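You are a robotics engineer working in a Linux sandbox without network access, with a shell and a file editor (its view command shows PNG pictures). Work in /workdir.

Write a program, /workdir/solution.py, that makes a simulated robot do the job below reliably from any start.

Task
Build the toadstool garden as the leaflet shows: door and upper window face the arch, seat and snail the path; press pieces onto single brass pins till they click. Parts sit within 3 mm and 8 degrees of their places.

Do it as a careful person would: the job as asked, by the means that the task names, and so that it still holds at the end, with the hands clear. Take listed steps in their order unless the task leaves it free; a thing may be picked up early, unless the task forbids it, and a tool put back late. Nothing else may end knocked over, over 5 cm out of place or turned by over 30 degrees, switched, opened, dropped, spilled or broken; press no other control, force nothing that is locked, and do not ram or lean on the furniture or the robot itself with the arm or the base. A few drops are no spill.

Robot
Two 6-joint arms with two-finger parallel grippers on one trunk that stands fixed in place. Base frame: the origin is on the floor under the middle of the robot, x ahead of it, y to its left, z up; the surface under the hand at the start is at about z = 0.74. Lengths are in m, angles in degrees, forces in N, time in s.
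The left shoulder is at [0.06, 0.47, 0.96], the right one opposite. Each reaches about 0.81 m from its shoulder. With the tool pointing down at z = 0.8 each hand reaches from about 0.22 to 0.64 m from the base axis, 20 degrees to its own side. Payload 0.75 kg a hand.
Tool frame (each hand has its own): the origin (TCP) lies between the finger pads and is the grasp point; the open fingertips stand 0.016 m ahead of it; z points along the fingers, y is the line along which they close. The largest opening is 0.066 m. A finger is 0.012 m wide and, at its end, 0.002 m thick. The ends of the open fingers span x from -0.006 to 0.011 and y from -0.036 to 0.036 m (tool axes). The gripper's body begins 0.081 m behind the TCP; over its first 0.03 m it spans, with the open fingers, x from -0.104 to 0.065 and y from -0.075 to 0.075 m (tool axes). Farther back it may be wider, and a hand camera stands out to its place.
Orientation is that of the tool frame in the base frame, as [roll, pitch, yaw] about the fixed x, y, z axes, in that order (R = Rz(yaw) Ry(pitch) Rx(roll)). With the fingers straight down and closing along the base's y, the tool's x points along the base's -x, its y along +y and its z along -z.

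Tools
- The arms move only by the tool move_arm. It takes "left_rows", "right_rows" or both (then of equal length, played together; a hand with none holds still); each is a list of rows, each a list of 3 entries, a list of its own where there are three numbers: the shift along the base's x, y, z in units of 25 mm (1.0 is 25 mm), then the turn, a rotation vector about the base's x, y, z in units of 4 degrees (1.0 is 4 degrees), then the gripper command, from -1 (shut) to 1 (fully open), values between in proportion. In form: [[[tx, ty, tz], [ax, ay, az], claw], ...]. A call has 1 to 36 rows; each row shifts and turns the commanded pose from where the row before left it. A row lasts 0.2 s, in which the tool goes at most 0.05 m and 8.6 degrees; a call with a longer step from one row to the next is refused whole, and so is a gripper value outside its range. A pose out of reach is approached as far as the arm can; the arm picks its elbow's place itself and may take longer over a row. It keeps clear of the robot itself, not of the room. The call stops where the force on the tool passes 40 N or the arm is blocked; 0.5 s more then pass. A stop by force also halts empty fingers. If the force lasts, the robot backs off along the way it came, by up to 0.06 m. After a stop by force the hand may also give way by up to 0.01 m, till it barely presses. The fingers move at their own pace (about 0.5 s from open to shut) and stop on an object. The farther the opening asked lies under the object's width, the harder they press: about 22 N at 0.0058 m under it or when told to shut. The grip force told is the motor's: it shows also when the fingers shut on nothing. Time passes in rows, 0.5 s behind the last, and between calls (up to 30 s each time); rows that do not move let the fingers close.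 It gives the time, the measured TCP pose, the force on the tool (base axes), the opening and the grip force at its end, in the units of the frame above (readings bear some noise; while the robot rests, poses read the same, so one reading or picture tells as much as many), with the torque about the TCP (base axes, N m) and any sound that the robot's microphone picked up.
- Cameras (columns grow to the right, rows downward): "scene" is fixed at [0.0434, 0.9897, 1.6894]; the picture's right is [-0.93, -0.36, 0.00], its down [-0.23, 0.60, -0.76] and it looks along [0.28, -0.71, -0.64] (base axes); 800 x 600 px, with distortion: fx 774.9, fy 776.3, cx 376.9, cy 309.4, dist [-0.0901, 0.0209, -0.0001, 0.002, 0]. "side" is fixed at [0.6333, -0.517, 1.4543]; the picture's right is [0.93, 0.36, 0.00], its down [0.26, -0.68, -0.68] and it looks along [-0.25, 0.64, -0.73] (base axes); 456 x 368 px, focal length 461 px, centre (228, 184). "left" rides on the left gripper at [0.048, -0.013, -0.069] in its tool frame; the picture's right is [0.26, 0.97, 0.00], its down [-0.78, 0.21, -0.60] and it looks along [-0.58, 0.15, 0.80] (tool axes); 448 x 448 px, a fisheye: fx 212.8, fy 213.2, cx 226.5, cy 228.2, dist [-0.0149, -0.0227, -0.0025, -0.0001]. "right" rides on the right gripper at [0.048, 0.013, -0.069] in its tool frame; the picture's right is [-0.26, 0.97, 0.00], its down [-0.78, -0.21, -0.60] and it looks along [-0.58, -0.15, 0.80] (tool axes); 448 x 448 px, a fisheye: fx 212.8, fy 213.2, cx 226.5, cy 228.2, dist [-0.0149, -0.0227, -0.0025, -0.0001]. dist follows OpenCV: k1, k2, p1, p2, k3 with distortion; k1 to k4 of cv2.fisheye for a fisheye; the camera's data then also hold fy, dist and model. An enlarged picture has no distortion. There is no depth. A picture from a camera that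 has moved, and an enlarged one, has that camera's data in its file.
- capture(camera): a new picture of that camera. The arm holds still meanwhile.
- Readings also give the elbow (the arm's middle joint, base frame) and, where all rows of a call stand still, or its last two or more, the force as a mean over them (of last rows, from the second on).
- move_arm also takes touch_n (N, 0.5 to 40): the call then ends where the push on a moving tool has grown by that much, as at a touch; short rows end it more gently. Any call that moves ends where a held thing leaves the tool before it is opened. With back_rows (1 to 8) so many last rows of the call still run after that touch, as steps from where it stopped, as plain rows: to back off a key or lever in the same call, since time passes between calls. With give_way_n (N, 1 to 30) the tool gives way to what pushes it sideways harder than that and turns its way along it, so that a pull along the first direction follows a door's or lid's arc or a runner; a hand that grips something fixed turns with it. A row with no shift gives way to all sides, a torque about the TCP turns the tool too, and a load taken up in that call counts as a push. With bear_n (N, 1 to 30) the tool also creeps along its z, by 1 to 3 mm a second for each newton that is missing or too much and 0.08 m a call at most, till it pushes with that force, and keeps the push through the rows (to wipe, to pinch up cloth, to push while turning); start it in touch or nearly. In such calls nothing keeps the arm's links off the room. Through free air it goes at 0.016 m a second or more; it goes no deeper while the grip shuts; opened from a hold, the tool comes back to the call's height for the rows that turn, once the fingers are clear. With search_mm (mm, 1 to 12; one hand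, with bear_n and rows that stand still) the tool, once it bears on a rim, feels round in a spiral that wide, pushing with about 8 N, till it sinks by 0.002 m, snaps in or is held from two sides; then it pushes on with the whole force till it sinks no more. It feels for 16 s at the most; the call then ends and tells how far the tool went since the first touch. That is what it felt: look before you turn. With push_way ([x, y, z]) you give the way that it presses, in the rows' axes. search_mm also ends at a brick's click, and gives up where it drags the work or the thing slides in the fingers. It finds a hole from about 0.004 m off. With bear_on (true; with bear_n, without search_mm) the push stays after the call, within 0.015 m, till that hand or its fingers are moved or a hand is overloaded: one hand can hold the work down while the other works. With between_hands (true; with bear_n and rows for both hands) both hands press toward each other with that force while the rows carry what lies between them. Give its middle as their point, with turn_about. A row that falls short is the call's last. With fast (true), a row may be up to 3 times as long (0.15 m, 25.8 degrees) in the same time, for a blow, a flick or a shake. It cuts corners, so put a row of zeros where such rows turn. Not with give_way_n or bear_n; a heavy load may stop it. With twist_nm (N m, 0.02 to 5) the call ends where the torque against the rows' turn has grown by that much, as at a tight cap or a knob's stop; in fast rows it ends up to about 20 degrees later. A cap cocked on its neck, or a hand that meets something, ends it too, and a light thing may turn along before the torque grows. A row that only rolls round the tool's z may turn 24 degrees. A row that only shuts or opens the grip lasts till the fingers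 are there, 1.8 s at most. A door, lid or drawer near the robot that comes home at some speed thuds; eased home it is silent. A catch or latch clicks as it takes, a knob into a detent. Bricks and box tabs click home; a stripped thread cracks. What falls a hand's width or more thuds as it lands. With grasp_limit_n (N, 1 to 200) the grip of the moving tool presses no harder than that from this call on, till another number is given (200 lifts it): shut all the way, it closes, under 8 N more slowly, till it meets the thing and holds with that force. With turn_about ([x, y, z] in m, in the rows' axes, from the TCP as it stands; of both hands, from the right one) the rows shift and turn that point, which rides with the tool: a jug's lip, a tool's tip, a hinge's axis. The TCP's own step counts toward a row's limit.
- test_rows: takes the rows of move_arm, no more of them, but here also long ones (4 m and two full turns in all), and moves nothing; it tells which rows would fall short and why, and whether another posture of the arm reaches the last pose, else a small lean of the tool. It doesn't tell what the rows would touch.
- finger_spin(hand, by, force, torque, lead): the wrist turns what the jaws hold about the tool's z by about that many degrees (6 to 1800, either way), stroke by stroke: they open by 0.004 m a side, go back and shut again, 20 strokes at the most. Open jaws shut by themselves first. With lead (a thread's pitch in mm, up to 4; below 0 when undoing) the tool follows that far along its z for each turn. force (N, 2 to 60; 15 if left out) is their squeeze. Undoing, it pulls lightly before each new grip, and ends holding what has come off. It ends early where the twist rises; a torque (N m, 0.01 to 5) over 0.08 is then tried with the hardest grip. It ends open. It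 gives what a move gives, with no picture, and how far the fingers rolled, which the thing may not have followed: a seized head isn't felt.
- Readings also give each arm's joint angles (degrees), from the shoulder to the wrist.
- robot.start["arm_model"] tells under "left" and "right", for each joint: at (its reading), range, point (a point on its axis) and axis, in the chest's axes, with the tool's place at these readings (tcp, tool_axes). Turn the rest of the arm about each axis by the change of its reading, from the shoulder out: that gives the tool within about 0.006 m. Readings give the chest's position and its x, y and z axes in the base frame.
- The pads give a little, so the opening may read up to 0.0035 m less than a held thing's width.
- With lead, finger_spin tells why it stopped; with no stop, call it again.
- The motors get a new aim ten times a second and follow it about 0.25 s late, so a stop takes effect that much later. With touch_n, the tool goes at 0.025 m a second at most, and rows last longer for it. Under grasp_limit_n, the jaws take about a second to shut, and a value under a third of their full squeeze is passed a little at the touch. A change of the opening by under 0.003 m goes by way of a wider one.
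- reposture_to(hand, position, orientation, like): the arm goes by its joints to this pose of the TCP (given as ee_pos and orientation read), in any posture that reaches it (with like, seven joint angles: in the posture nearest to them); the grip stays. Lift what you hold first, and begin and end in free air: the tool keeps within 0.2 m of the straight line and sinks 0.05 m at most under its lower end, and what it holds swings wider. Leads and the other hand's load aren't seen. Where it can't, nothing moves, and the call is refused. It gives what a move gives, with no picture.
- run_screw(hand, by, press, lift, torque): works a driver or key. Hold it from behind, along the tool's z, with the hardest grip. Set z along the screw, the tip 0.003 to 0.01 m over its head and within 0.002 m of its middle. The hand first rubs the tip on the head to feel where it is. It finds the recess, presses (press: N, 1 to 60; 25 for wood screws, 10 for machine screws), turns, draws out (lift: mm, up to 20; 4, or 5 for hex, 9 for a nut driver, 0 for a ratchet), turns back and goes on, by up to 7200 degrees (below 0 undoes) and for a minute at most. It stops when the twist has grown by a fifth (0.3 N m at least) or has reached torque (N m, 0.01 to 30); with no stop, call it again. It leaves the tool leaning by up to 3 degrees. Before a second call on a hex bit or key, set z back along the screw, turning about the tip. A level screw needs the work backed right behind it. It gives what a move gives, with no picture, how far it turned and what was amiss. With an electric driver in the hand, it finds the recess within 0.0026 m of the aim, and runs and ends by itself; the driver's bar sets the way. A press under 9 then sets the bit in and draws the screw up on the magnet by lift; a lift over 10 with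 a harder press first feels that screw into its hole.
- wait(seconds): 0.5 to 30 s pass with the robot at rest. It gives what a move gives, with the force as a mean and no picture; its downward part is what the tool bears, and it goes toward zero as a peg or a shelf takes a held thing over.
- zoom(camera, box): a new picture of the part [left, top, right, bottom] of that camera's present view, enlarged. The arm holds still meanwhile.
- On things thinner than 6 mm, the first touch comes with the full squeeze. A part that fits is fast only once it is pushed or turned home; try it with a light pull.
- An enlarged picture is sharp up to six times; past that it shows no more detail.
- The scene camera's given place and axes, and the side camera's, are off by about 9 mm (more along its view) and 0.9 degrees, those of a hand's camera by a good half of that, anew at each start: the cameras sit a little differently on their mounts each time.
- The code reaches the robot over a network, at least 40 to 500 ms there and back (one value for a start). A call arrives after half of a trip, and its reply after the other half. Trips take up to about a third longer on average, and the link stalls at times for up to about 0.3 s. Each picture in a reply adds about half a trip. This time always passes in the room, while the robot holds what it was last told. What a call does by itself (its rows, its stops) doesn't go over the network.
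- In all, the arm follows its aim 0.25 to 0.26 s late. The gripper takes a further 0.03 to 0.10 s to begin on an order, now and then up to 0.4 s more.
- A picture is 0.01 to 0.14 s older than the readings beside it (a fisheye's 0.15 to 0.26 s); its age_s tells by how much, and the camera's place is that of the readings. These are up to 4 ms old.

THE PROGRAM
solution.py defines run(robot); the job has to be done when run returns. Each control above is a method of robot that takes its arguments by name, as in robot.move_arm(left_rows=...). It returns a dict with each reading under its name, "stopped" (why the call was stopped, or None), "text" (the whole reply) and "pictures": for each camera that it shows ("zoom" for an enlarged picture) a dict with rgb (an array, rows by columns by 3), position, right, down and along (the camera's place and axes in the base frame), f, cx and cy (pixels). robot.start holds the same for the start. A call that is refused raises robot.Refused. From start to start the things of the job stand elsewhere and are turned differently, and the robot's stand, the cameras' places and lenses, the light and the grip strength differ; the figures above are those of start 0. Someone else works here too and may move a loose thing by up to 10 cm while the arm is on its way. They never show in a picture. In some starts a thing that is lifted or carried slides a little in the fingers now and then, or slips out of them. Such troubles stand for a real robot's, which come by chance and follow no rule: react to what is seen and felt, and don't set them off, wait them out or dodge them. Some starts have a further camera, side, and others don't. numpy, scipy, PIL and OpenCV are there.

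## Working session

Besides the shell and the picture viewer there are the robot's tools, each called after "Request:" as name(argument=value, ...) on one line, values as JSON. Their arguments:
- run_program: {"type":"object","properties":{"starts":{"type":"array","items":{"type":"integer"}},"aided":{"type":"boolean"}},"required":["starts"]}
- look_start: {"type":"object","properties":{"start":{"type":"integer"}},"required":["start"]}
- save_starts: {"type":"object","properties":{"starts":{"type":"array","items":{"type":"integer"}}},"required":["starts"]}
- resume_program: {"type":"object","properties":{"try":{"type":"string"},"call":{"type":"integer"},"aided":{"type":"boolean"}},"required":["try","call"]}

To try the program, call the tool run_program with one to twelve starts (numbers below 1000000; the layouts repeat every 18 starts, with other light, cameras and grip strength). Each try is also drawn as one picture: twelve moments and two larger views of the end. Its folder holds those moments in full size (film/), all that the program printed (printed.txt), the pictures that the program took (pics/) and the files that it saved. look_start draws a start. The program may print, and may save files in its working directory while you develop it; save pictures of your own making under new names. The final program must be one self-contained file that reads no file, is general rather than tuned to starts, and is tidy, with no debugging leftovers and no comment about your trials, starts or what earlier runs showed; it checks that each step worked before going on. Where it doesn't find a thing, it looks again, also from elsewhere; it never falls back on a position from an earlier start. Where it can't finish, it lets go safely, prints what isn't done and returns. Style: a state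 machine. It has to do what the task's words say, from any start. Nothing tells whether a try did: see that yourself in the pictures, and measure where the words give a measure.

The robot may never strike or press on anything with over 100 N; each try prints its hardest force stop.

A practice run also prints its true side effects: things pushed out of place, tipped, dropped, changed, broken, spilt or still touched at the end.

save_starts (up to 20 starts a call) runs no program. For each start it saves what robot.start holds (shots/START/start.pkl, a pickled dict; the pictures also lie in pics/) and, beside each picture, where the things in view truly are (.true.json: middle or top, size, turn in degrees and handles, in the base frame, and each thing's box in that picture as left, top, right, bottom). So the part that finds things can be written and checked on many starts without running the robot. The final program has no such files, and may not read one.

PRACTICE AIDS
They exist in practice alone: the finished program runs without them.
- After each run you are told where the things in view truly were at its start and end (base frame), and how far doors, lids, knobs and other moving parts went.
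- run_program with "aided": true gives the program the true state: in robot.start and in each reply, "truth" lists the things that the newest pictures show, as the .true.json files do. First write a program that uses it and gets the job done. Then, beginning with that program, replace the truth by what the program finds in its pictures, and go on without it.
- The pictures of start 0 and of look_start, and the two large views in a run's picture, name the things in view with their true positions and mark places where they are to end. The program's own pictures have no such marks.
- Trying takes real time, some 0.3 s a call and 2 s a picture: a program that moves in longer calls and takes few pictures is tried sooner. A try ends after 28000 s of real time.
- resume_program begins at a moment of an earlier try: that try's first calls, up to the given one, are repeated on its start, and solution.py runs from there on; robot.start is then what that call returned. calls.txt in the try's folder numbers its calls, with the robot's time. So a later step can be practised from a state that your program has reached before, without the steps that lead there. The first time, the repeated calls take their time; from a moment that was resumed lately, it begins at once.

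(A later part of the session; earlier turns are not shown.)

View /workdir/dev/v.png

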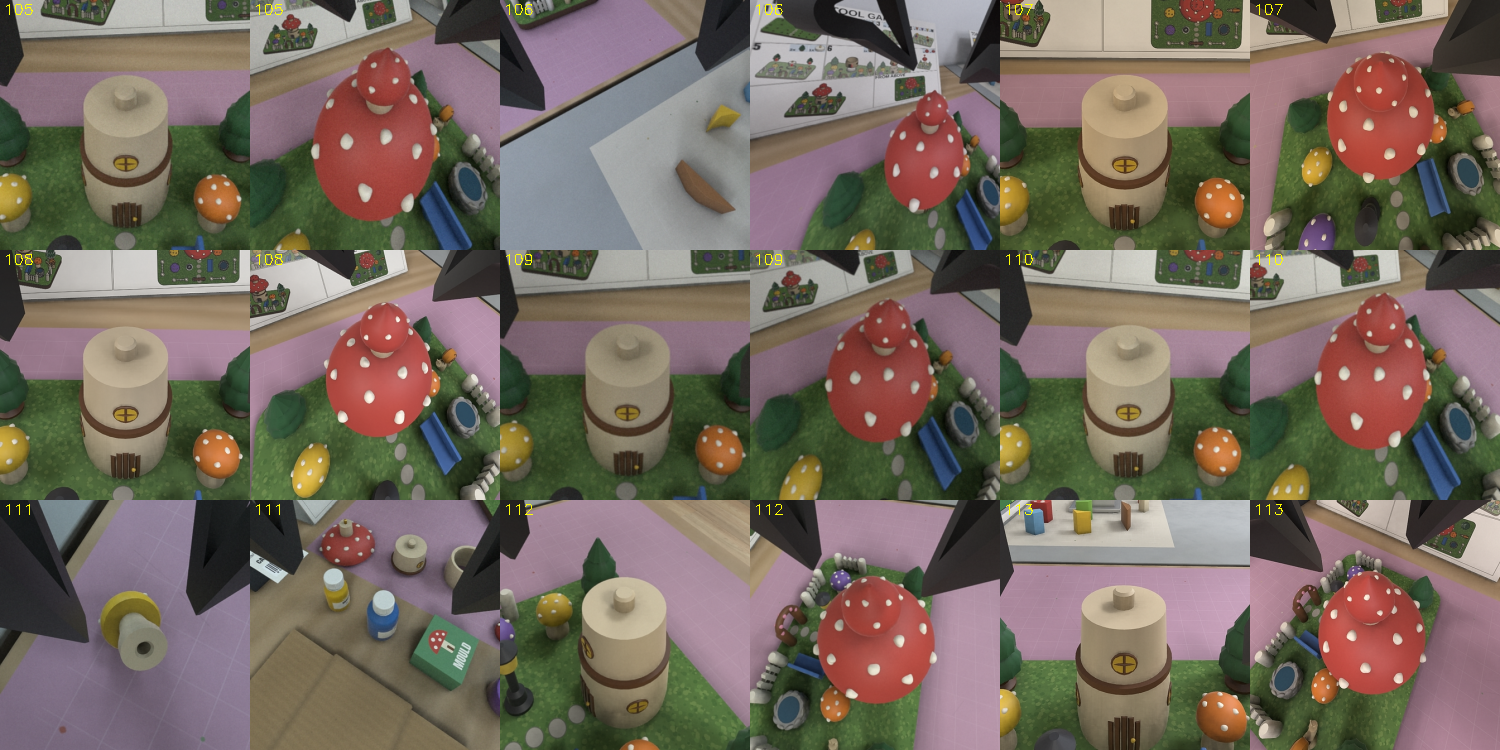

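View /workdir/runs/028_start111/film.png

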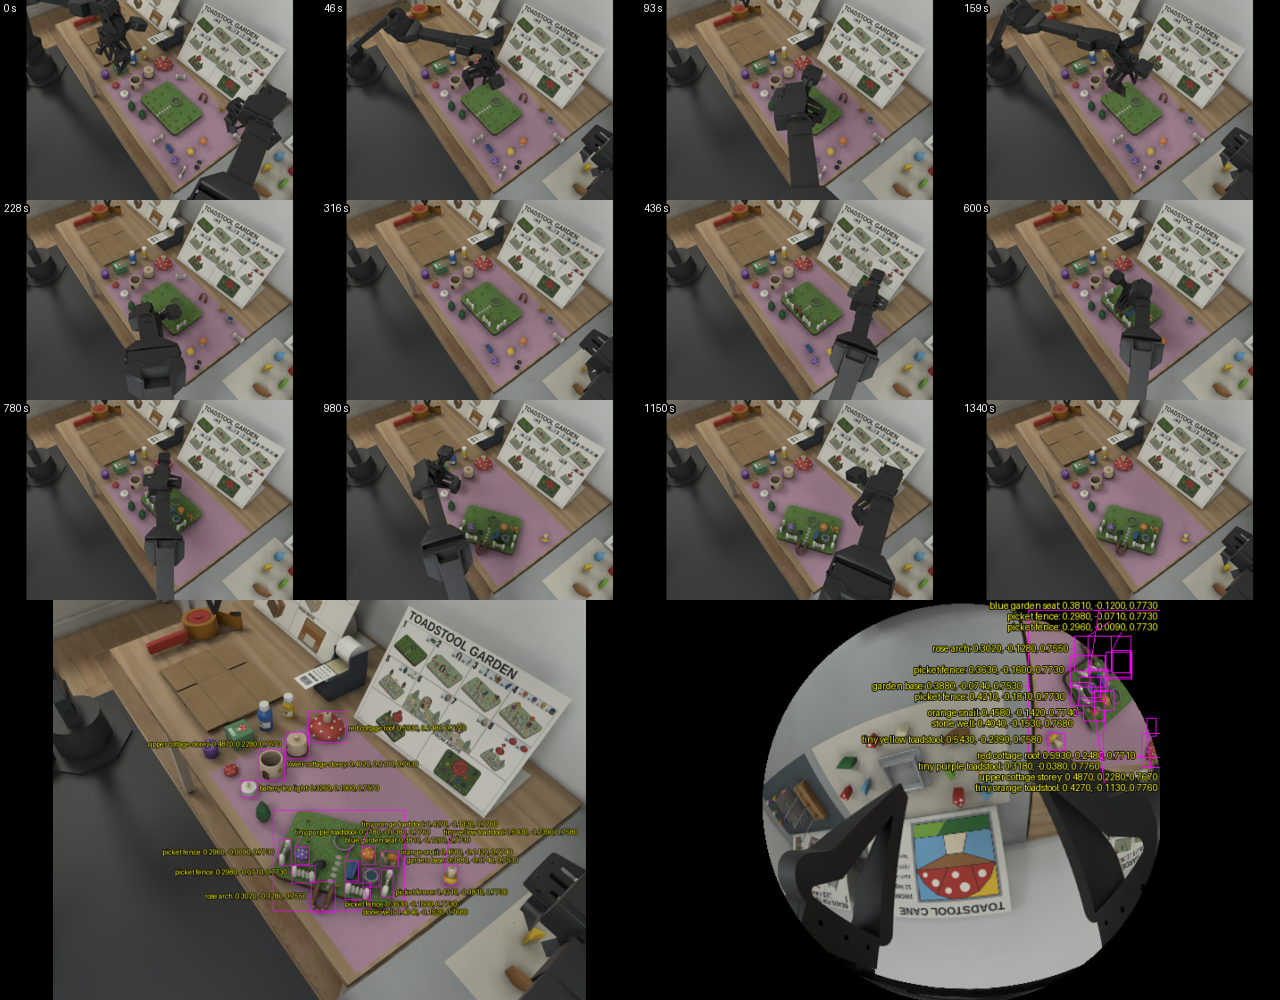

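```bash
cd /workdir && cat src/k_job.py
```

```text
# ---------------------------------------------------------------- the job

TABLE_HEIGHT = 0.74
# Calibration views: towards the shoulder, across, distance; then turn, slant, dip and roll in degrees.
CALIBRATION_VIEWS = [
    (0.03, 0.04, 0.2, 50, 30, 8, 0), (0.03, 0, 0.36, 20, 56, 10, 0), (0.03, 0.02, 0.2, 0, 52, 10, 0),
    (0.05, 0, 0.19, -45, 40, 14, 0), (0.03, -0.04, 0.22, -80, 25, 5, 0), (0.05, 0, 0.36, -15, 40, 14, 20),
    (0.05, 0, 0.19, 0, 15, 10, 30), (-0.03, 0, 0.2, 0, 30, 16, -30), (0.05, 0, 0.22, 85, 25, 8, 0)]
SURVEY_SPOTS = [(0.32, 0.3), (0.33, 0.1), (0.34, -0.08), (0.5, -0.14), (0.5, 0.14),
                (0.66, -0.06), (0.67, 0.1), (0.75, 0.31), (0.63, 0.29), (0.49, 0.33)]
# Where to aim beside a pin, try after try.
PROBES = np.array([(0, 0, 0), (0, 0, 0), (1.2, 0, 0), (-0.6, 1, 0), (-0.6, -1, 0)]) * MM
MOST_TROUBLES = 12
EMPTY = 1.5 * MM    # fingers that are nearer than this hold nothing
SURVEY_TURNS = (0, 40, -40)
ON_TABLE = np.array([20 * MM, 20 * MM, 1 * MM, 0.3 * DEG, 0.3 * DEG, 5 * DEG])
SEATED = np.array([1 * MM, 1 * MM, 2 * MM, 3 * DEG, 3 * DEG, 3 * DEG])
STACKED = np.array([1.5 * MM, 1.5 * MM, 0.5 * MM, 0.7 * DEG, 0.7 * DEG, 1 * DEG])


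class Job:
    """The state machine. Each state is a method that returns the next one."""

    def __init__(self, robot):
        self.arms = tuple(Arm(robot, side) for side in ("left", "right"))
        self.base = self.lawn = None
        self.calibrated = False
        self.table = TABLE_HEIGHT
        self.clutter = np.full(CELLS[::-1], TABLE_HEIGHT + 0.06, np.float32)
        self.mat = None
        self.loose = []
        self.built = {}         # slot: the piece's pose on the base
        self.arm = self.arms[0]     # the arm that is out; the other is parked
        self.move = None        # the move under way
        self.held = None        # the piece's pose in the tool's frame
        self.tries = self.replans = self.surveys = self.troubles = 0
        self.fruitless = 0      # surveys since a piece was last picked up
        self.stale = True       # things may have changed since the last survey

    # ---- getting about

    def pieces(self):
        return self.loose + [Piece(slot.kind, self.base @ place) for slot, place in self.built.items()]

    def room(self, without=None, pieces=None):
        points = [apply(piece.place, piece.kind.skin) for piece in pieces or self.pieces() if piece is not without]
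        if self.base is not None:
            points.append(apply(self.base, BASE_SKIN))
        return Room(heights_of(points), self.clutter, self.table, self.mat)

    def planner(self, piece, pieces=None, picks=None):
        return Planner(self.room(piece, pieces), self.arms, piece, picks)

    def neighbours(self, place):
        """(shape, pose) of the other pieces that may hide the one under way at this place."""
        return [(piece.kind.shape, piece.place) for piece in self.pieces()
                if piece is not self.move.piece and norm(piece.place[:2, 3] - place[:2, 3]) < 0.1]

    def use(self, arm):
        """Parks the other arm if it is out."""
        if self.arm is not arm:
            self.go(self.arm.parked)
        self.arm = arm

    def load(self):
        """Points of what the hand holds, in the tool's frame."""
        return [] if self.held is None else [apply(self.held, self.move.piece.kind.skin[::5])]

    def hand_and_load(self):
        return np.vstack([hand_points(self.arm.opening), *self.load()])

    def go(self, tool, opening=None):
        self.arm.travel(self.arm.within_reach(tool), self.room(), self.load(), opening)

    def look(self, point, distance, half_angle, turn=0, slant=15, dip=12, roll=0):
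        """A picture of a point from about the wished direction, or None if the arm cannot get there."""
        for share, extra in itertools.product((1, 0.75, 0.5, 0.25, 0), range(slant, 64, 3)):
            heading = self.arm.bearing(point) + share * turn * DEG
            tool = self.arm.viewpoint(point, distance, heading, extra * DEG, dip * DEG) @ upright(0, 0, 0, roll * DEG)
            if self.arm.reaches(tool) and tool[2, 3] > self.table + 0.095:
                self.go(tool, FULL_OPENING)
                return self.arm.snap(point, half_angle * DEG)
        return None

    def nearest_arm(self, point):
        return min(self.arms, key=lambda arm: norm(point - arm.shoulder))

    # ---- states: getting to know the arms and the table

    def start(self):
        for arm in self.arms:
            arm.reposture(arm.parked)
        return self.find_base

    def find_base(self):
        """Looks for the lawn and maps its grass."""
        height = TABLE_HEIGHT + LAWN_HEIGHT
        for x, y in ((0.47, 0.03), (0.47, -0.15), (0.47, 0.2), (0.33, 0), (0.62, 0)):
            point = np.array([x, y, height])
            self.use(self.nearest_arm(point))
            wide = self.look(point, 0.38, 34)
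            for patch in green_patches(wide, height) if wide else ():
                if self.map_lawn(patch[:3, 3]):
                    return self.calibrate
        raise Trouble("the garden base was not found")

    def whole_lawn(self, point):
        """A picture of the whole base, which also sets the camera's white balance."""
        picture = self.look(point, 0.32, 26)
        if picture is None or greenish(picture.rgb).mean() < 0.1:
            return None
        change = GRASS / np.median(picture.rgb[greenish(picture.rgb)], 0)
        self.arm.gain = self.arm.gain * change
        picture.rgb *= change.astype(np.float32)
        return picture

    def map_lawn(self, point):
        self.use(self.nearest_arm(point))
        picture = self.whole_lawn(point)
        for patch in green_patches(picture, point[2]) if picture else ():
            rough = fit_shape([picture], LAWN, patch, FREE, (24, 12, 6, 3)).place
            fit = max((fit_shape([picture], BASE, rough @ upright(0, 0, 0, yaw), FREE, (4, 3, 2, 2))
                       for yaw in (0, math.pi)), key=lambda fit: fit.support)
            log('ref', fit.support)  # DEV
            if fit.support > 0.55:
                self.lawn = Lawn(picture, fit.place)
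                self.base = upright(*fit.place[:2, 3], point[2], yaw_of(fit.place))
                return True
        return False

    def calibrate(self):
        """Looks at the lawn from many sides with each arm and fits the arms' errors."""
        sightings, seen, middle = [], self.base, self.base[:3, 3]
        for arm in sorted(self.arms, key=lambda arm: arm is not self.arm):
            self.use(arm)
            toward = rot((0, 0, arm.bearing(middle) + math.pi))
            for view in [None] + CALIBRATION_VIEWS:
                picture = (self.look(middle + toward @ (*view[:2], 0), view[2], min(22, 4.6 / view[2]), *view[3:])
                           if view else self.whole_lawn(middle))
                found = picture and self.lawn.locate(picture, seen)
                if found is not None:
                    seen = found
                    sightings.append((arm, arm.read_joints, inv(seen) @ picture.place))
        self.base, misfit = calibrate(sightings, self.base)
        log('cal', misfit, len(sightings), self.base[:3, 3] / MM, yaw_of(self.base) / DEG)  # DEV
        keep('cal', self.base, {arm.side: (arm.offsets, arm.mount, arm.gain, arm.root) for arm in self.arms})  # DEV
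        if misfit > 1.6 or len(sightings) < 16:
            for arm in self.arms:
                arm.offsets, arm.mount, arm.root = np.zeros(6), arm.told_mount, np.eye(4)
            raise Trouble("the views of the lawn do not agree")
        self.table, self.calibrated = self.base[2, 3] - LAWN_HEIGHT, True
        return self.survey

    def survey(self):
        """Looks over the whole table: where the base and the loose pieces are, and what else stands there."""
        pictures, turn = [], SURVEY_TURNS[self.surveys % len(SURVEY_TURNS)]
        self.surveys, self.fruitless, self.stale = self.surveys + 1, self.fruitless + 1, False
        for arm in sorted(self.arms, key=lambda arm: arm is not self.arm):
            self.use(arm)
            pictures += [self.look(np.array([x, y * arm.sign, self.table + 0.01]), 0.33, 24, turn, slant=27)
                         for x, y in SURVEY_SPOTS]
        pictures = [picture for picture in pictures if picture]
        self.relocate_base(pictures)
        self.list_loose(pictures)
        known = [(piece.kind.shape, piece.place) for piece in self.pieces()] + [(PLINTH, self.base)]
        self.mat = find_mat(pictures, self.table)
        self.clutter = carve_clutter(pictures, self.table, self.mat, known)
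        log('survey', len(self.loose), [(p.kind.name[:4], *(p.place[:2, 3] / MM).round().astype(int).tolist(), round(yaw_of(p.place) / DEG)) + (('LYING', round(lean_of(p.place) / DEG)) if p.fallen else ()) for p in self.loose])  # DEV
        keep('survey', [(p.kind.name, p.place) for p in self.loose], self.base, {LEAFLET.index(s): p for s, p in self.built.items()})  # DEV
        return self.survey if len(self.pieces()) < len(LEAFLET) and self.fruitless < 2 else self.choose

    def relocate_base(self, pictures):
        for picture in sorted(pictures, key=lambda picture: -greenish(picture.rgb).mean())[:4]:
            patches = [patch @ upright(0, 0, 0, yaw) for patch in green_patches(picture, self.base[2, 3])
                       for yaw in (0, math.pi)]
            for guess in [self.base] + patches:
                found = self.lawn.locate(picture, guess, ON_TABLE)
                if found is not None:
                    self.base = upright(*found[:2, 3], self.table + LAWN_HEIGHT, yaw_of(found))
                    return
        raise Trouble("the garden base was not seen")

    def list_loose(self, pictures):
        """Keeps the pieces that stand where they were and looks for the others."""
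        earlier, self.loose = self.loose, []
        for piece in earlier:
            fit = fit_shape(best_views(pictures, piece.core), piece.kind.shape, piece.place, UPRIGHT, (4, 2))
            if fit.support > 0.6 and norm(gap(piece.place, fit.place)[:3]) < 3 * MM:
                self.loose.append(piece)
        for kind in KINDS:
            count = sum(slot.kind is kind for slot in LEAFLET) - sum(piece.kind is kind for piece in self.pieces())
            self.loose += find_pieces(pictures, kind, (self.table, self.base[2, 3]), count, self.pieces())
        for piece in self.loose:
            if not piece.turn_seen and not piece.fallen:
                piece.place, piece.turn_seen = turn_by_marks(pictures, piece.kind, piece.place)

    # ---- states: one piece after another

    def choose(self):
        """Chooses the next piece and the way to bring it to its place."""
        missing = [slot for slot in LEAFLET if slot not in self.built]
        if not missing:
            return self.finish
        if self.begin(self.fetch_early()):
            return self.approach
        due = [slot for slot in missing if slot.step == missing[0].step]
        for kind in dict.fromkeys(slot.kind for slot in due):
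            if self.begin(self.plan([slot for slot in due if slot.kind is kind])):
                return self.approach
        for piece in self.loose:
            if piece.fallen and any(slot.kind is piece.kind for slot in due):
                if self.begin(self.planner(piece).stand_up()):
                    return self.approach
        if self.fruitless and self.begin(self.make_room({slot.kind for slot in due})):
            return self.approach
        if self.fruitless > len(SURVEY_TURNS):
            return self.finish
        raise Trouble("no way was found to fetch the " + due[0].kind.name)

    def begin(self, move):
        """Makes a move the one under way, if it is possible."""
        if move.cost == math.inf:
            return False
        self.move, move.own = move, inv(self.base) @ move.place
        self.use(move.grasp.arm)
        g = move.grasp; log('ITEM' if self.held is None else 'REPLAN', move.piece.kind.name, move.slot.spot if move.slot else f'aside {move.place[:2, 3] / MM}', 'from', move.piece.place[:2, 3] / MM, g.arm.side, g.spot / MM, 'tilt', g.after.tilt / DEG, 'cost', move.cost)  # DEV
        return True

    def plan(self, slots):
        """The best move straight to one of these slots, or to a spot from where it is easier."""
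        planners = [self.planner(piece) for piece in self.loose if piece.kind is slots[0].kind and not piece.fallen]
        goals = [self.base @ slot.place for slot in slots]
        move = cheapest(planner.direct(slot, goal) for planner in planners if planner.piece.turn_seen
                        for slot, goal in zip(slots, goals))
        if move.cost > 9:
            for planner in planners:
                piece = planner.piece
                detour = planner.detour(goals[0], lambda place: piece.turn_seen or place[0, 1] > 0.85)
                if detour.cost + 5 + 10 * piece.detours < move.cost:
                    move = detour
        return move

    def fetch_early(self):
        """A move that brings out a piece which the growing garden would cut off before its turn comes."""
        for piece in (piece for piece in self.loose if not piece.within_reach and not piece.fallen):
            last = max(index for index, slot in enumerate(LEAFLET) if slot.kind is piece.kind)
            garden = [Piece(slot.kind, self.base @ slot.place) for slot in LEAFLET[:last]]
            waiting = [other for other in self.loose if any(slot.kind is other.kind for slot in LEAFLET[last:])]
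            later = cheapest(self.planner(piece, garden + waiting).picks)
            piece.within_reach = later.cost < 15 or piece.detours > 1
            if not piece.within_reach:
                picks = [pick for pick in self.planner(piece).picks if pick.cost + 5 < later.cost]
                move = self.planner(piece, garden + self.loose, picks).detour(
                    self.base @ LEAFLET[last].place, lambda place: place[2, 3] < self.base[2, 3] - 5 * MM)
                if move.cost < math.inf:
                    return move
        return Move()

    def make_room(self, kinds):
        """A move that takes a neighbour away from a piece of these kinds."""
        for piece in (piece for piece in self.loose if piece.kind in kinds):
            def distance(place):
                return norm(place[:2, 3] - piece.place[:2, 3])
            for other in sorted(self.loose, key=lambda other: distance(other.place)):
                if other is not piece and distance(other.place) < 0.15 and other.detours < 2:
                    move = self.planner(other).detour(wanted=lambda place: distance(place) > 0.17)
                    if move.cost < math.inf:
                        return move
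        return Move()

    def approach(self):
        """Takes a close look at the piece from just above it."""
        arm, piece, stance = self.arm, self.move.piece, self.move.grasp.before
        self.go(raised(piece.place @ stance.tool, self.headroom(piece.place)), stance.opening(PICK_MARGIN))
< truncated lines 275-288 >
...      top = apply(place, self.move.piece.kind.skin)[:, 2].max()
        return top - apply(place, self.move.grasp.spot)[2] + 0.024

    def pick(self):
        arm, piece, grasp = self.arm, self.move.piece, self.move.grasp
        tool = piece.place @ grasp.before.tool
        if not arm.descend(tool, PAD, 1.2 * MM):
            raise Trouble("the hand does not get down to the " + piece.kind.name)
        log('  down', six(gap(tool, arm.tool)))  # DEV
        arm.set_fingers(0)
        log('  shut', arm.opening / MM, grasp.width / MM, six(gap(tool, arm.tool)))  # DEV
        if abs(arm.opening + MM - grasp.width) > 3 * MM:
            arm.set_fingers(grasp.before.opening(PICK_MARGIN))
            raise Trouble("the fingers missed the " + piece.kind.name)
        self.held = inv(arm.tool) @ tool @ inv(grasp.after.tool)
        self.held[1, 3] -= apply(self.held, grasp.spot)[1]
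        self.loose.remove(piece)
        piece.place = self.move.place
        self.tries = self.replans = self.fruitless = 0
        arm.clicked = False
        arm.slide(raised(arm.tool, 0.012))
        return self.carry

    def holding(self, place, height=0.0):
        """The tool's pose that holds the piece at some height over a place."""
        return raised(place, height) @ inv(self.held)

    def height(self):
        """How high the held piece is over its place."""
        return (self.arm.tool @ self.held)[2, 3] - self.move.place[2, 3]

    def carry(self):
        """Brings the piece over its place, clear of everything there."""
        move = self.move
        points = apply(self.holding(move.place), self.hand_and_load())
        self.go(self.holding(move.place, max(self.room().lift_needed(points), move.piece.kind.depth + 0.014)))
        if not self.take_aim((1.5, 0.4, 1.5, 2, 3, 3)):
            return self.replan
        return self.insert if move.slot else self.set_down

    def take_aim(self, spread):
        """One picture tells how the piece lies in the fingers and where its place is. Is all still much as planned?"""
        arm, move, kind = self.arm, self.move, self.move.piece.kind
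        if arm.opening < EMPTY:
            raise Trouble("the " + kind.name + " has slipped out")
        planned, place = self.holding(move.place), arm.tool @ self.held
        picture = arm.snap(apply(place, (0, 0, max(0.75 * kind.height - 0.02, 0))), 28 * DEG)
        others = self.neighbours(place)
        fit = fit_held(picture, kind, arm.tool, place, spread, others)
        if fit.support < 0.75:
            slipped = find_slipped(picture, kind, arm.tool, self.held, others)
            fit = slipped if slipped.support > fit.support + 0.1 else fit
        pad = lambda h: h @ pose(move.grasp.spot); keep('held', kind.name, fit.place); log('  held', fit.support, fit.length, six(gap(pad(self.held), pad(inv(arm.tool) @ fit.place))), arm.opening / MM)  # DEV
        if fit.support > 0.25:
            self.held = inv(arm.tool) @ fit.place
        if move.slot and not (self.find_place(picture) and fit.support > 0.25) and self.height() > kind.depth:
            raise Trouble("the " + kind.name + " or its place cannot be made out")
        if not kind.period:
            turn = upright(0, 0, 0, yaw_of(inv(move.place) @ planned @ self.held))
            move.place, move.own = move.place @ turn, move.own @ turn
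        change = gap(planned, self.holding(move.place))
        return norm(change[:3]) < 6 * MM and norm(change[3:]) < 6 * DEG

    def find_place(self, picture):
        """Corrects the piece's place by the lawn, and by the part of the house that it goes onto, if they show."""
        move, under = self.move, UNDER.get(self.move.slot)
        base = self.lawn.locate(picture, self.base, ON_TABLE)
        if base is None:
            base = self.lawn.locate(self.arm.snap(self.base[:3, 3], 30 * DEG), self.base, ON_TABLE)
        log('  lawn', None if base is None else six(gap(move.place, base @ move.own))); keep('lawn', base, move.own)  # DEV
        seen = base is not None
        if seen:
            self.base = upright(*base[:2, 3], self.base[2, 3], yaw_of(base))
        place = (base if seen else self.base) @ move.own
        if under:
            expected = place @ inv(move.own) @ self.built[under]
            hiding = [(move.piece.kind.shape, place if self.held is None else self.arm.tool @ self.held)]
            fit = fit_shape([picture], under.kind.shape, expected, STACKED, (8, 4, 2, 2), hiding)
            log('  under', fit.support, fit.length, six(gap(place, fit.place @ inv(expected) @ place)))  # DEV
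            if fit.support > 0.55:
                seen, place[:3, 3] = True, apply(fit.place @ inv(expected), place[:3, 3])
        if seen:
            move.place = upright(*place[:3, 3], yaw_of(place))
        return seen

    def insert(self):
        """Lowers the piece onto its pins, or lifts it for another try if it stays on top of them."""
        arm, move, depth = self.arm, self.move, self.move.piece.kind.depth
        arm.slide(self.holding(move.place, depth + 0.011))
        if not self.take_aim((1, 0.3, 1, 1, 2, 1)):
            return self.replan
        foot = self.held[:3, 3]
        place = pose(PROBES[self.tries]) @ move.place
        arm.descend(self.holding(place, depth + 0.5 * MM), foot, 0.5 * MM)
        log('  over', six(gap(place, arm.tool @ self.held)))  # DEV
        for height in np.array([depth - MM, depth - 2.5 * MM, depth - 4.5 * MM, MM]):
            guided = self.height() < depth - 3 * MM
            arm.steer(raised(arm.tool, height - self.height()) if guided else self.holding(place, height), foot, True)
            if self.height() > height + 2 * MM:
                break
        log('  in', six(gap(place, arm.tool @ self.held)), arm.clicked)  # DEV
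        for force in (2, 4, 6):
            if self.height() > depth - 3 * MM:
                arm.press(foot, force)
                log('  feel', force, six(gap(place, arm.tool @ self.held)), arm.clicked)  # DEV
        return self.press if self.height() < depth - 3 * MM else self.retry

    def press(self):
        """Presses the piece home, till it clicks if it goes onto a single brass pin."""
        arm, kind = self.arm, self.move.piece.kind
        for force in (4, 7, 10, 14, 18) if kind.clicks else (2, 4, 7, 10):
            if not arm.clicked:
                arm.press(self.held[:3, 3], force)
                log('  press', force, six(gap(self.move.place, arm.tool @ self.held)), arm.clicked)  # DEV
            if not kind.clicks and self.height() < 1.2 * MM:
                break
        arm.ease()
        if not arm.clicked:
            self.take_aim((1, 0.3, 1, 1, 3, 1))
        log(' SEATED', kind.name, self.tries, six(gap(self.move.place, arm.tool @ self.held)), arm.clicked)  # DEV
        if not (arm.clicked if kind.clicks else self.height() < kind.depth / 2):
            return self.retry
        return self.centre if self.move.slot in HOUSE[:-1] else self.release

    def centre(self):
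        """Shifts a part of the house within its play, so that the house stands straight over the ring."""
        arm, foot, middle = self.arm, self.held[:3, 3], apply(self.base, self.move.own[:3, 3])
        for _ in range(4):
            miss = (middle - apply(arm.tool, foot)) * (1, 1, 0)
            log('  centre', miss / MM)  # DEV
            if norm(miss) < 0.7 * MM:
                break
            arm.steer(pose(miss) @ arm.tool, foot, touching=True)
        return self.release

    def retry(self):
        """Lifts the piece off its pins for another try."""
        self.tries += 1
        log('  RETRY')  # DEV
        self.arm.ease()
        self.arm.slide(raised(self.arm.tool, self.move.piece.kind.depth + 0.016 - self.height()), 3 * MM)
        if self.tries == len(PROBES):
            raise Trouble("the " + self.move.piece.kind.name + " does not go into its place")
        return self.insert

    def set_down(self):
        """Puts the piece on a free spot; one that hangs askew is rocked till it rests."""
        arm, move, foot = self.arm, self.move, self.held[:3, 3]
        arm.slide(self.holding(move.place, 0.012))
        arm.descend(self.holding(move.place, 1.5 * MM), foot, 1.5 * MM)
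        stood = rocked(move.piece.kind, move.place)
        start, pads = self.holding(move.place, -1.2 * MM), apply(inv(self.held), PAD)
        way = apply(stood, pads) - apply(move.place, pads)
        for share in np.linspace(0, 1, int(norm(way) / (3 * MM)) + 1):
            arm.steer(pose(share * way) @ start, PAD, touching=True)
        arm.ease()
        move.place = pose(np.r_[(arm.tool[:2, 3] - start[:2, 3] - way[:2]), 0]) @ stood
        return self.release

    def release(self):
        """Opens the fingers as wide as there is room for and draws them straight up."""
        arm, move, room = self.arm, self.move, self.room()
        openings = [move.grasp.after.opening(margin) for margin in (7 * MM, 4.5 * MM, DROP_MARGIN)]
        self.held, move.piece.place = None, move.place
        move.piece.detours += 1
        self.loose.append(move.piece)
        arm.set_fingers(next((opening for opening in openings
                              if room.crowding(apply(arm.tool, hand_points(opening))) < 3), openings[-1]))
        top = arm.within_reach(raised(arm.tool, self.headroom(move.place)))
        arm.slide(top)
        log('  left', six(gap(top, arm.tool)))  # DEV
        if move.slot:
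            return self.check
        return self.survey if self.stale or not (move.piece.turn_seen or move.piece.fallen) else self.choose

    def check(self):
        """Makes sure that the piece has stayed in its place."""
        arm, move, kind = self.arm, self.move, self.move.piece.kind
        picture = arm.snap(apply(move.place, kind.core * 0.7), 26 * DEG)
        self.find_place(picture)
        freedom, others = SEATED * (1, 1, 1, 1, 1, 1 if kind.period else 0.001), self.neighbours(move.place)
        fit = max((fit_shape([picture], kind.shape, move.place @ upright(0, 0, 0, turn), freedom, (12, 6, 3, 2), others)
                   for turn in (0, math.pi)[:1 + (kind in REVERSIBLE)]), key=lambda fit: fit.support)
        fit = reconsider(picture, kind, fit, others)
        keep('check', kind.name, fit.place); log(' CHECK', kind.name, fit.support, six(gap(move.place, fit.place)))  # DEV
        off = min((gap(place, fit.place) for place in alike(kind, move.place)), key=norm)
        home = arm.clicked if kind.clicks else norm(off[:2]) < 3 * MM and off[2] < 3 * MM and norm(off[3:]) < 6 * DEG
        if fit.support < 0.25 or not home:
            move.piece.place = upright(*fit.place[:2, 3], move.place[2, 3], yaw_of(fit.place))
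            raise Trouble("the " + kind.name + " has not stayed in its place")
        return self.check_facing if kind in STOREYS else self.tick_off

    def check_facing(self):
        """Looks at a storey from as near the arch's side as the arm gets, for its door and windows."""
        piece = self.move.piece
        turn = wrap(yaw_of(piece.place) + math.pi / 2 - self.arm.bearing(piece.core)) / DEG
        picture = self.look(piece.core, 0.2, 18, np.clip(turn, -100, 100), slant=42)
        _, found, missed = match_marks([picture] if picture else [], piece.kind, piece.place)
        scores = found - 0.6 * missed
        keep('face', piece.kind.name, piece.place); log(' FACE', picture is not None, turn, found[0], missed[0], wrap(scores.argmax() * 3, 360), scores.max(), scores[range(-2, 3)].max())  # DEV
        if scores[range(-2, 3)].max() < 0.85 * scores.max() - 2:
            piece.turn_seen = False
            raise Trouble("the " + piece.kind.name + " does not face the arch")
        return self.tick_off

    def tick_off(self):
        self.loose.remove(self.move.piece)
        self.built[self.move.slot] = self.move.own
        return self.choose

    # ---- states: troubles and the end

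    def after(self, trouble):
        """The state that follows a trouble."""
        print("trouble:", trouble)
        log('TROUBLE', trouble)  # DEV
        self.troubles += 1
        self.stale = True
        if self.troubles > MOST_TROUBLES + 6:
            return self.report
        if self.held is not None and self.arm.opening > EMPTY and self.troubles < MOST_TROUBLES + 3:
            return self.put_aside
        return self.let_go

    def let_go(self):
        """Opens shut fingers, after lowering what they hold as far as it safely goes."""
        arm, points, self.held = self.arm, self.hand_and_load(), None
        if arm.claw == claw_for(0) and arm.opening > EMPTY:
            arm.slide(raised(arm.tool, min(self.room().lift_needed(apply(arm.tool, points)) - PASSING_HEIGHT, 0)))
            arm.set_fingers(min(arm.opening + 2 * PICK_MARGIN, FULL_OPENING))
        if self.troubles > MOST_TROUBLES:
            return self.finish
        return self.survey if self.calibrated else self.start

    def holder(self, held):
        """A planner for the piece in the hand, if it lay there like this."""
        grasp = self.move.grasp
        return self.planner(self.move.piece, picks=[Move(0, replace(grasp, after=grasp.after.shifted(inv(held))))])

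    def replan(self):
        """The piece has shifted in the fingers, or the base has moved: looks for a new way into the slot."""
        slot = self.move.slot
        self.replans += 1
        if self.replans > 4:
            raise Trouble("the " + self.move.piece.kind.name + " does not stay put in the fingers")
        move = self.holder(self.held).direct(slot, self.base @ slot.place) if slot else Move()
        return self.carry if move.cost < 20 and self.begin(move) else self.put_aside

    def put_aside(self):
        """Finds a spot to stand the piece on, as nearly upright as the hand can hold it."""
        kind = self.move.piece.kind
        up = self.held[:3, :3] @ kind.posture_near(self.move.piece.place)[2, :3]
        askew = math.atan2(-up[0], -up[2]) - self.move.grasp.after.tilt
        for share in np.linspace(0, 1, 5):
            held = swung(self.held, -share * askew)
            move = self.holder(held).detour()
            if move.cost < math.inf:
                level = apply(move.place, kind.skin)[:, 2].min()
                move.place = kind.resting(move.place @ inv(held) @ self.held, level)
                self.begin(move)
                return self.carry
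        raise Trouble("no spot was found for the " + kind.name)

    def finish(self):
        self.go(self.arm.parked)
        return self.report

    def report(self):
        missing = [slot.kind.name for slot in LEAFLET if slot not in self.built]
        print("not in place: " + ", ".join(missing) if missing else "the garden is built")


def run(robot):
    job = Job(robot)
    state = job.start
    while state:
        try:
            state = state()
        except (Trouble, robot.Refused, ValueError, cv2.error) as trouble:
            state = job.after(trouble)
```

```bash
cd /workdir && awk '$2>760 && $2<1000' runs/028_start111/calls.txt | tr '\n' ';' ; echo; ls runs/028_start111/pics | wc -l; ls runs/028_start111/pics | sed -n 150,300p | tr '\n' ' '
```

```text
550 762.3 s move_arm;551 764.0 s move_arm;552 764.2 s zoom;553 765.4 s move_arm;554 766.4 s move_arm;555 767.3 s move_arm;556 768.2 s move_arm;557 769.1 s move_arm;558 770.0 s move_arm;559 771.0 s move_arm;560 771.9 s move_arm;561 772.9 s move_arm;562 773.8 s move_arm;563 774.7 s move_arm;564 775.7 s move_arm;565 776.9 s move_arm;566 777.8 s move_arm;567 778.7 s move_arm;568 779.6 s move_arm;569 780.5 s move_arm;570 781.4 s move_arm;571 782.4 s move_arm;572 783.4 s move_arm;573 784.4 s move_arm;574 787.2 s move_arm;575 788.3 s move_arm;576 789.2 s move_arm;577 790.1 s move_arm;578 791.8 s move_arm;579 797.5 s move_arm;580 802.2 s move_arm;581 802.5 s zoom;582 808.6 s move_arm;583 808.8 s zoom;584 810.6 s move_arm;585 811.5 s move_arm;586 812.4 s move_arm;587 813.3 s move_arm;588 814.3 s move_arm;589 815.2 s move_arm;590 816.2 s move_arm;591 817.1 s move_arm;592 818.0 s move_arm;593 819.0 s move_arm;594 819.9 s move_arm;595 821.4 s move_arm;596 823.1 s move_arm;597 824.3 s move_arm;598 829.8 s move_arm;599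 830.0 s zoom;600 833.3 s move_arm;601 833.5 s zoom;602 837.3 s move_arm;603 837.5 s zoom;604 840.4 s move_arm;605 840.6 s zoom;606 844.0 s move_arm;607 844.2 s zoom;608 847.9 s move_arm;609 848.1 s zoom;610 850.7 s move_arm;611 850.9 s zoom;612 853.8 s move_arm;613 854.0 s zoom;614 856.6 s move_arm;615 856.8 s zoom;616 860.2 s move_arm;617 860.4 s zoom;618 864.1 s move_arm;619 865.2 s move_arm;620 869.2 s move_arm;621 869.4 s zoom;622 872.7 s move_arm;623 872.9 s zoom;624 876.8 s move_arm;625 877.0 s zoom;626 879.6 s move_arm;627 879.8 s zoom;628 883.3 s move_arm;629 883.5 s zoom;630 886.8 s move_arm;631 887.0 s zoom;632 889.4 s move_arm;633 889.6 s zoom;634 892.5 s move_arm;635 892.7 s zoom;636 895.1 s move_arm;637 895.3 s zoom;638 898.8 s move_arm;639 899.0 s zoom;640 930.7 s move_arm;641 931.0 s zoom;642 934.2 s move_arm;643 934.5 s zoom;644 938.3 s move_arm;645 938.5 s zoom;646 941.4 s move_arm;647 941.6 s zoom;648 945.0 s move_arm;649 945.3 s zoom;650 949.0 s move_arm;651 949.2 s zoom;652 951.9 s move_arm;653 952.1 s zoom;654 955.0 s move_arm;655 955.2 s zoom;656 957.8 s move_arm;657 958.0 s zoom;658 961.5 s move_arm;659 961.7 s zoom;660 965.4 s move_arm;661 969.5 s move_arm;662 969.7 s zoom;663 973.0 s move_arm;664 973.2 s zoom;665 977.0 s move_arm;666 977.2 s zoom;667 979.9 s move_arm;668 980.1 s zoom;669 983.6 s move_arm;670 983.8 s zoom;671 987.0 s move_arm;672 987.2 s zoom;673 989.7 s move_arm;674 989.9 s zoom;675 992.8 s move_arm;676 992.9 s zoom;677 995.4 s move_arm;678 995.6 s zoom;679 999.0 s move_arm;680 999.3 s zoom;
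428
315_zoom.png 319_zoom.json 319_zoom.png 330_zoom.json 330_zoom.png 332_zoom.json 332_zoom.png 344_zoom.json 344_zoom.png 358_zoom.json 358_zoom.png 361_zoom.json 361_zoom.png 365_zoom.json 365_zoom.png 374_zoom.json 374_zoom.png 376_zoom.json 376_zoom.png 394_zoom.json 394_zoom.png 404_zoom.json 404_zoom.png 416_zoom.json 416_zoom.png 429_zoom.json 429_zoom.png 432_zoom.json 432_zoom.png 435_zoom.json 435_zoom.png 448_zoom.json 448_zoom.png 450_zoom.json 450_zoom.png 468_zoom.json 468_zoom.png 471_zoom.json 471_zoom.png 480_zoom.json 480_zoom.png 482_zoom.json 482_zoom.png 498_zoom.json 498_zoom.png 501_zoom.json 501_zoom.png 510_zoom.json 510_zoom.png 512_zoom.json 512_zoom.png 529_zoom.json 529_zoom.png 531_zoom.json 531_zoom.png 541_zoom.json 541_zoom.png 543_zoom.json 543_zoom.png 560_zoom.json 560_zoom.png 563_zoom.json 563_zoom.png 574_zoom.json 574_zoom.png 577_zoom.json 577_zoom.png 596_zoom.json 596_zoom.png 600_zoom.json 600_zoom.png 630_zoom.json 630_zoom.png 632_zoom.json 632_zoom.png 649_zoom.json 649_zoom.png 651_zoom.json 651_zoom.png 653_zoom.json 653_zoom.png 655_zoom.json 655_zoom.png 657_zoom.json 657_zoom.png 659_zoom.json 659_zoom.png 661_zoom.json 661_zoom.png 663_zoom.json 663_zoom.png 665_zoom.json 665_zoom.png 667_zoom.json 667_zoom.png 672_zoom.json 672_zoom.png 674_zoom.json 674_zoom.png 676_zoom.json 676_zoom.png 678_zoom.json 678_zoom.png 680_zoom.json 680_zoom.png 682_zoom.json 682_zoom.png 684_zoom.json 684_zoom.png 686_zoom.json 686_zoom.png 688_zoom.json 688_zoom.png 690_zoom.json 690_zoom.png 693_zoom.json 693_zoom.png 695_zoom.json 695_zoom.png 697_zoom.json 697_zoom.png 699_zoom.json 699_zoom.png 701_zoom.json 701_zoom.png 703_zoom.json 703_zoom.png 705_zoom.json 705_zoom.png 707_zoom.json 707_zoom.png 709_zoom.json 709_zoom.png 711_zoom.json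 711_zoom.png 714_zoom.json 714_zoom.png 716_zoom.json 716_zoom.png 718_zoom.json 718_zoom.png 721_zoom.json 721_zoom.png 723_zoom.json 723_zoom.png 725_zoom.json 725_zoom.png 727_zoom.json 727_zoom.png 729_zoom.json 729_zoom.png 
```

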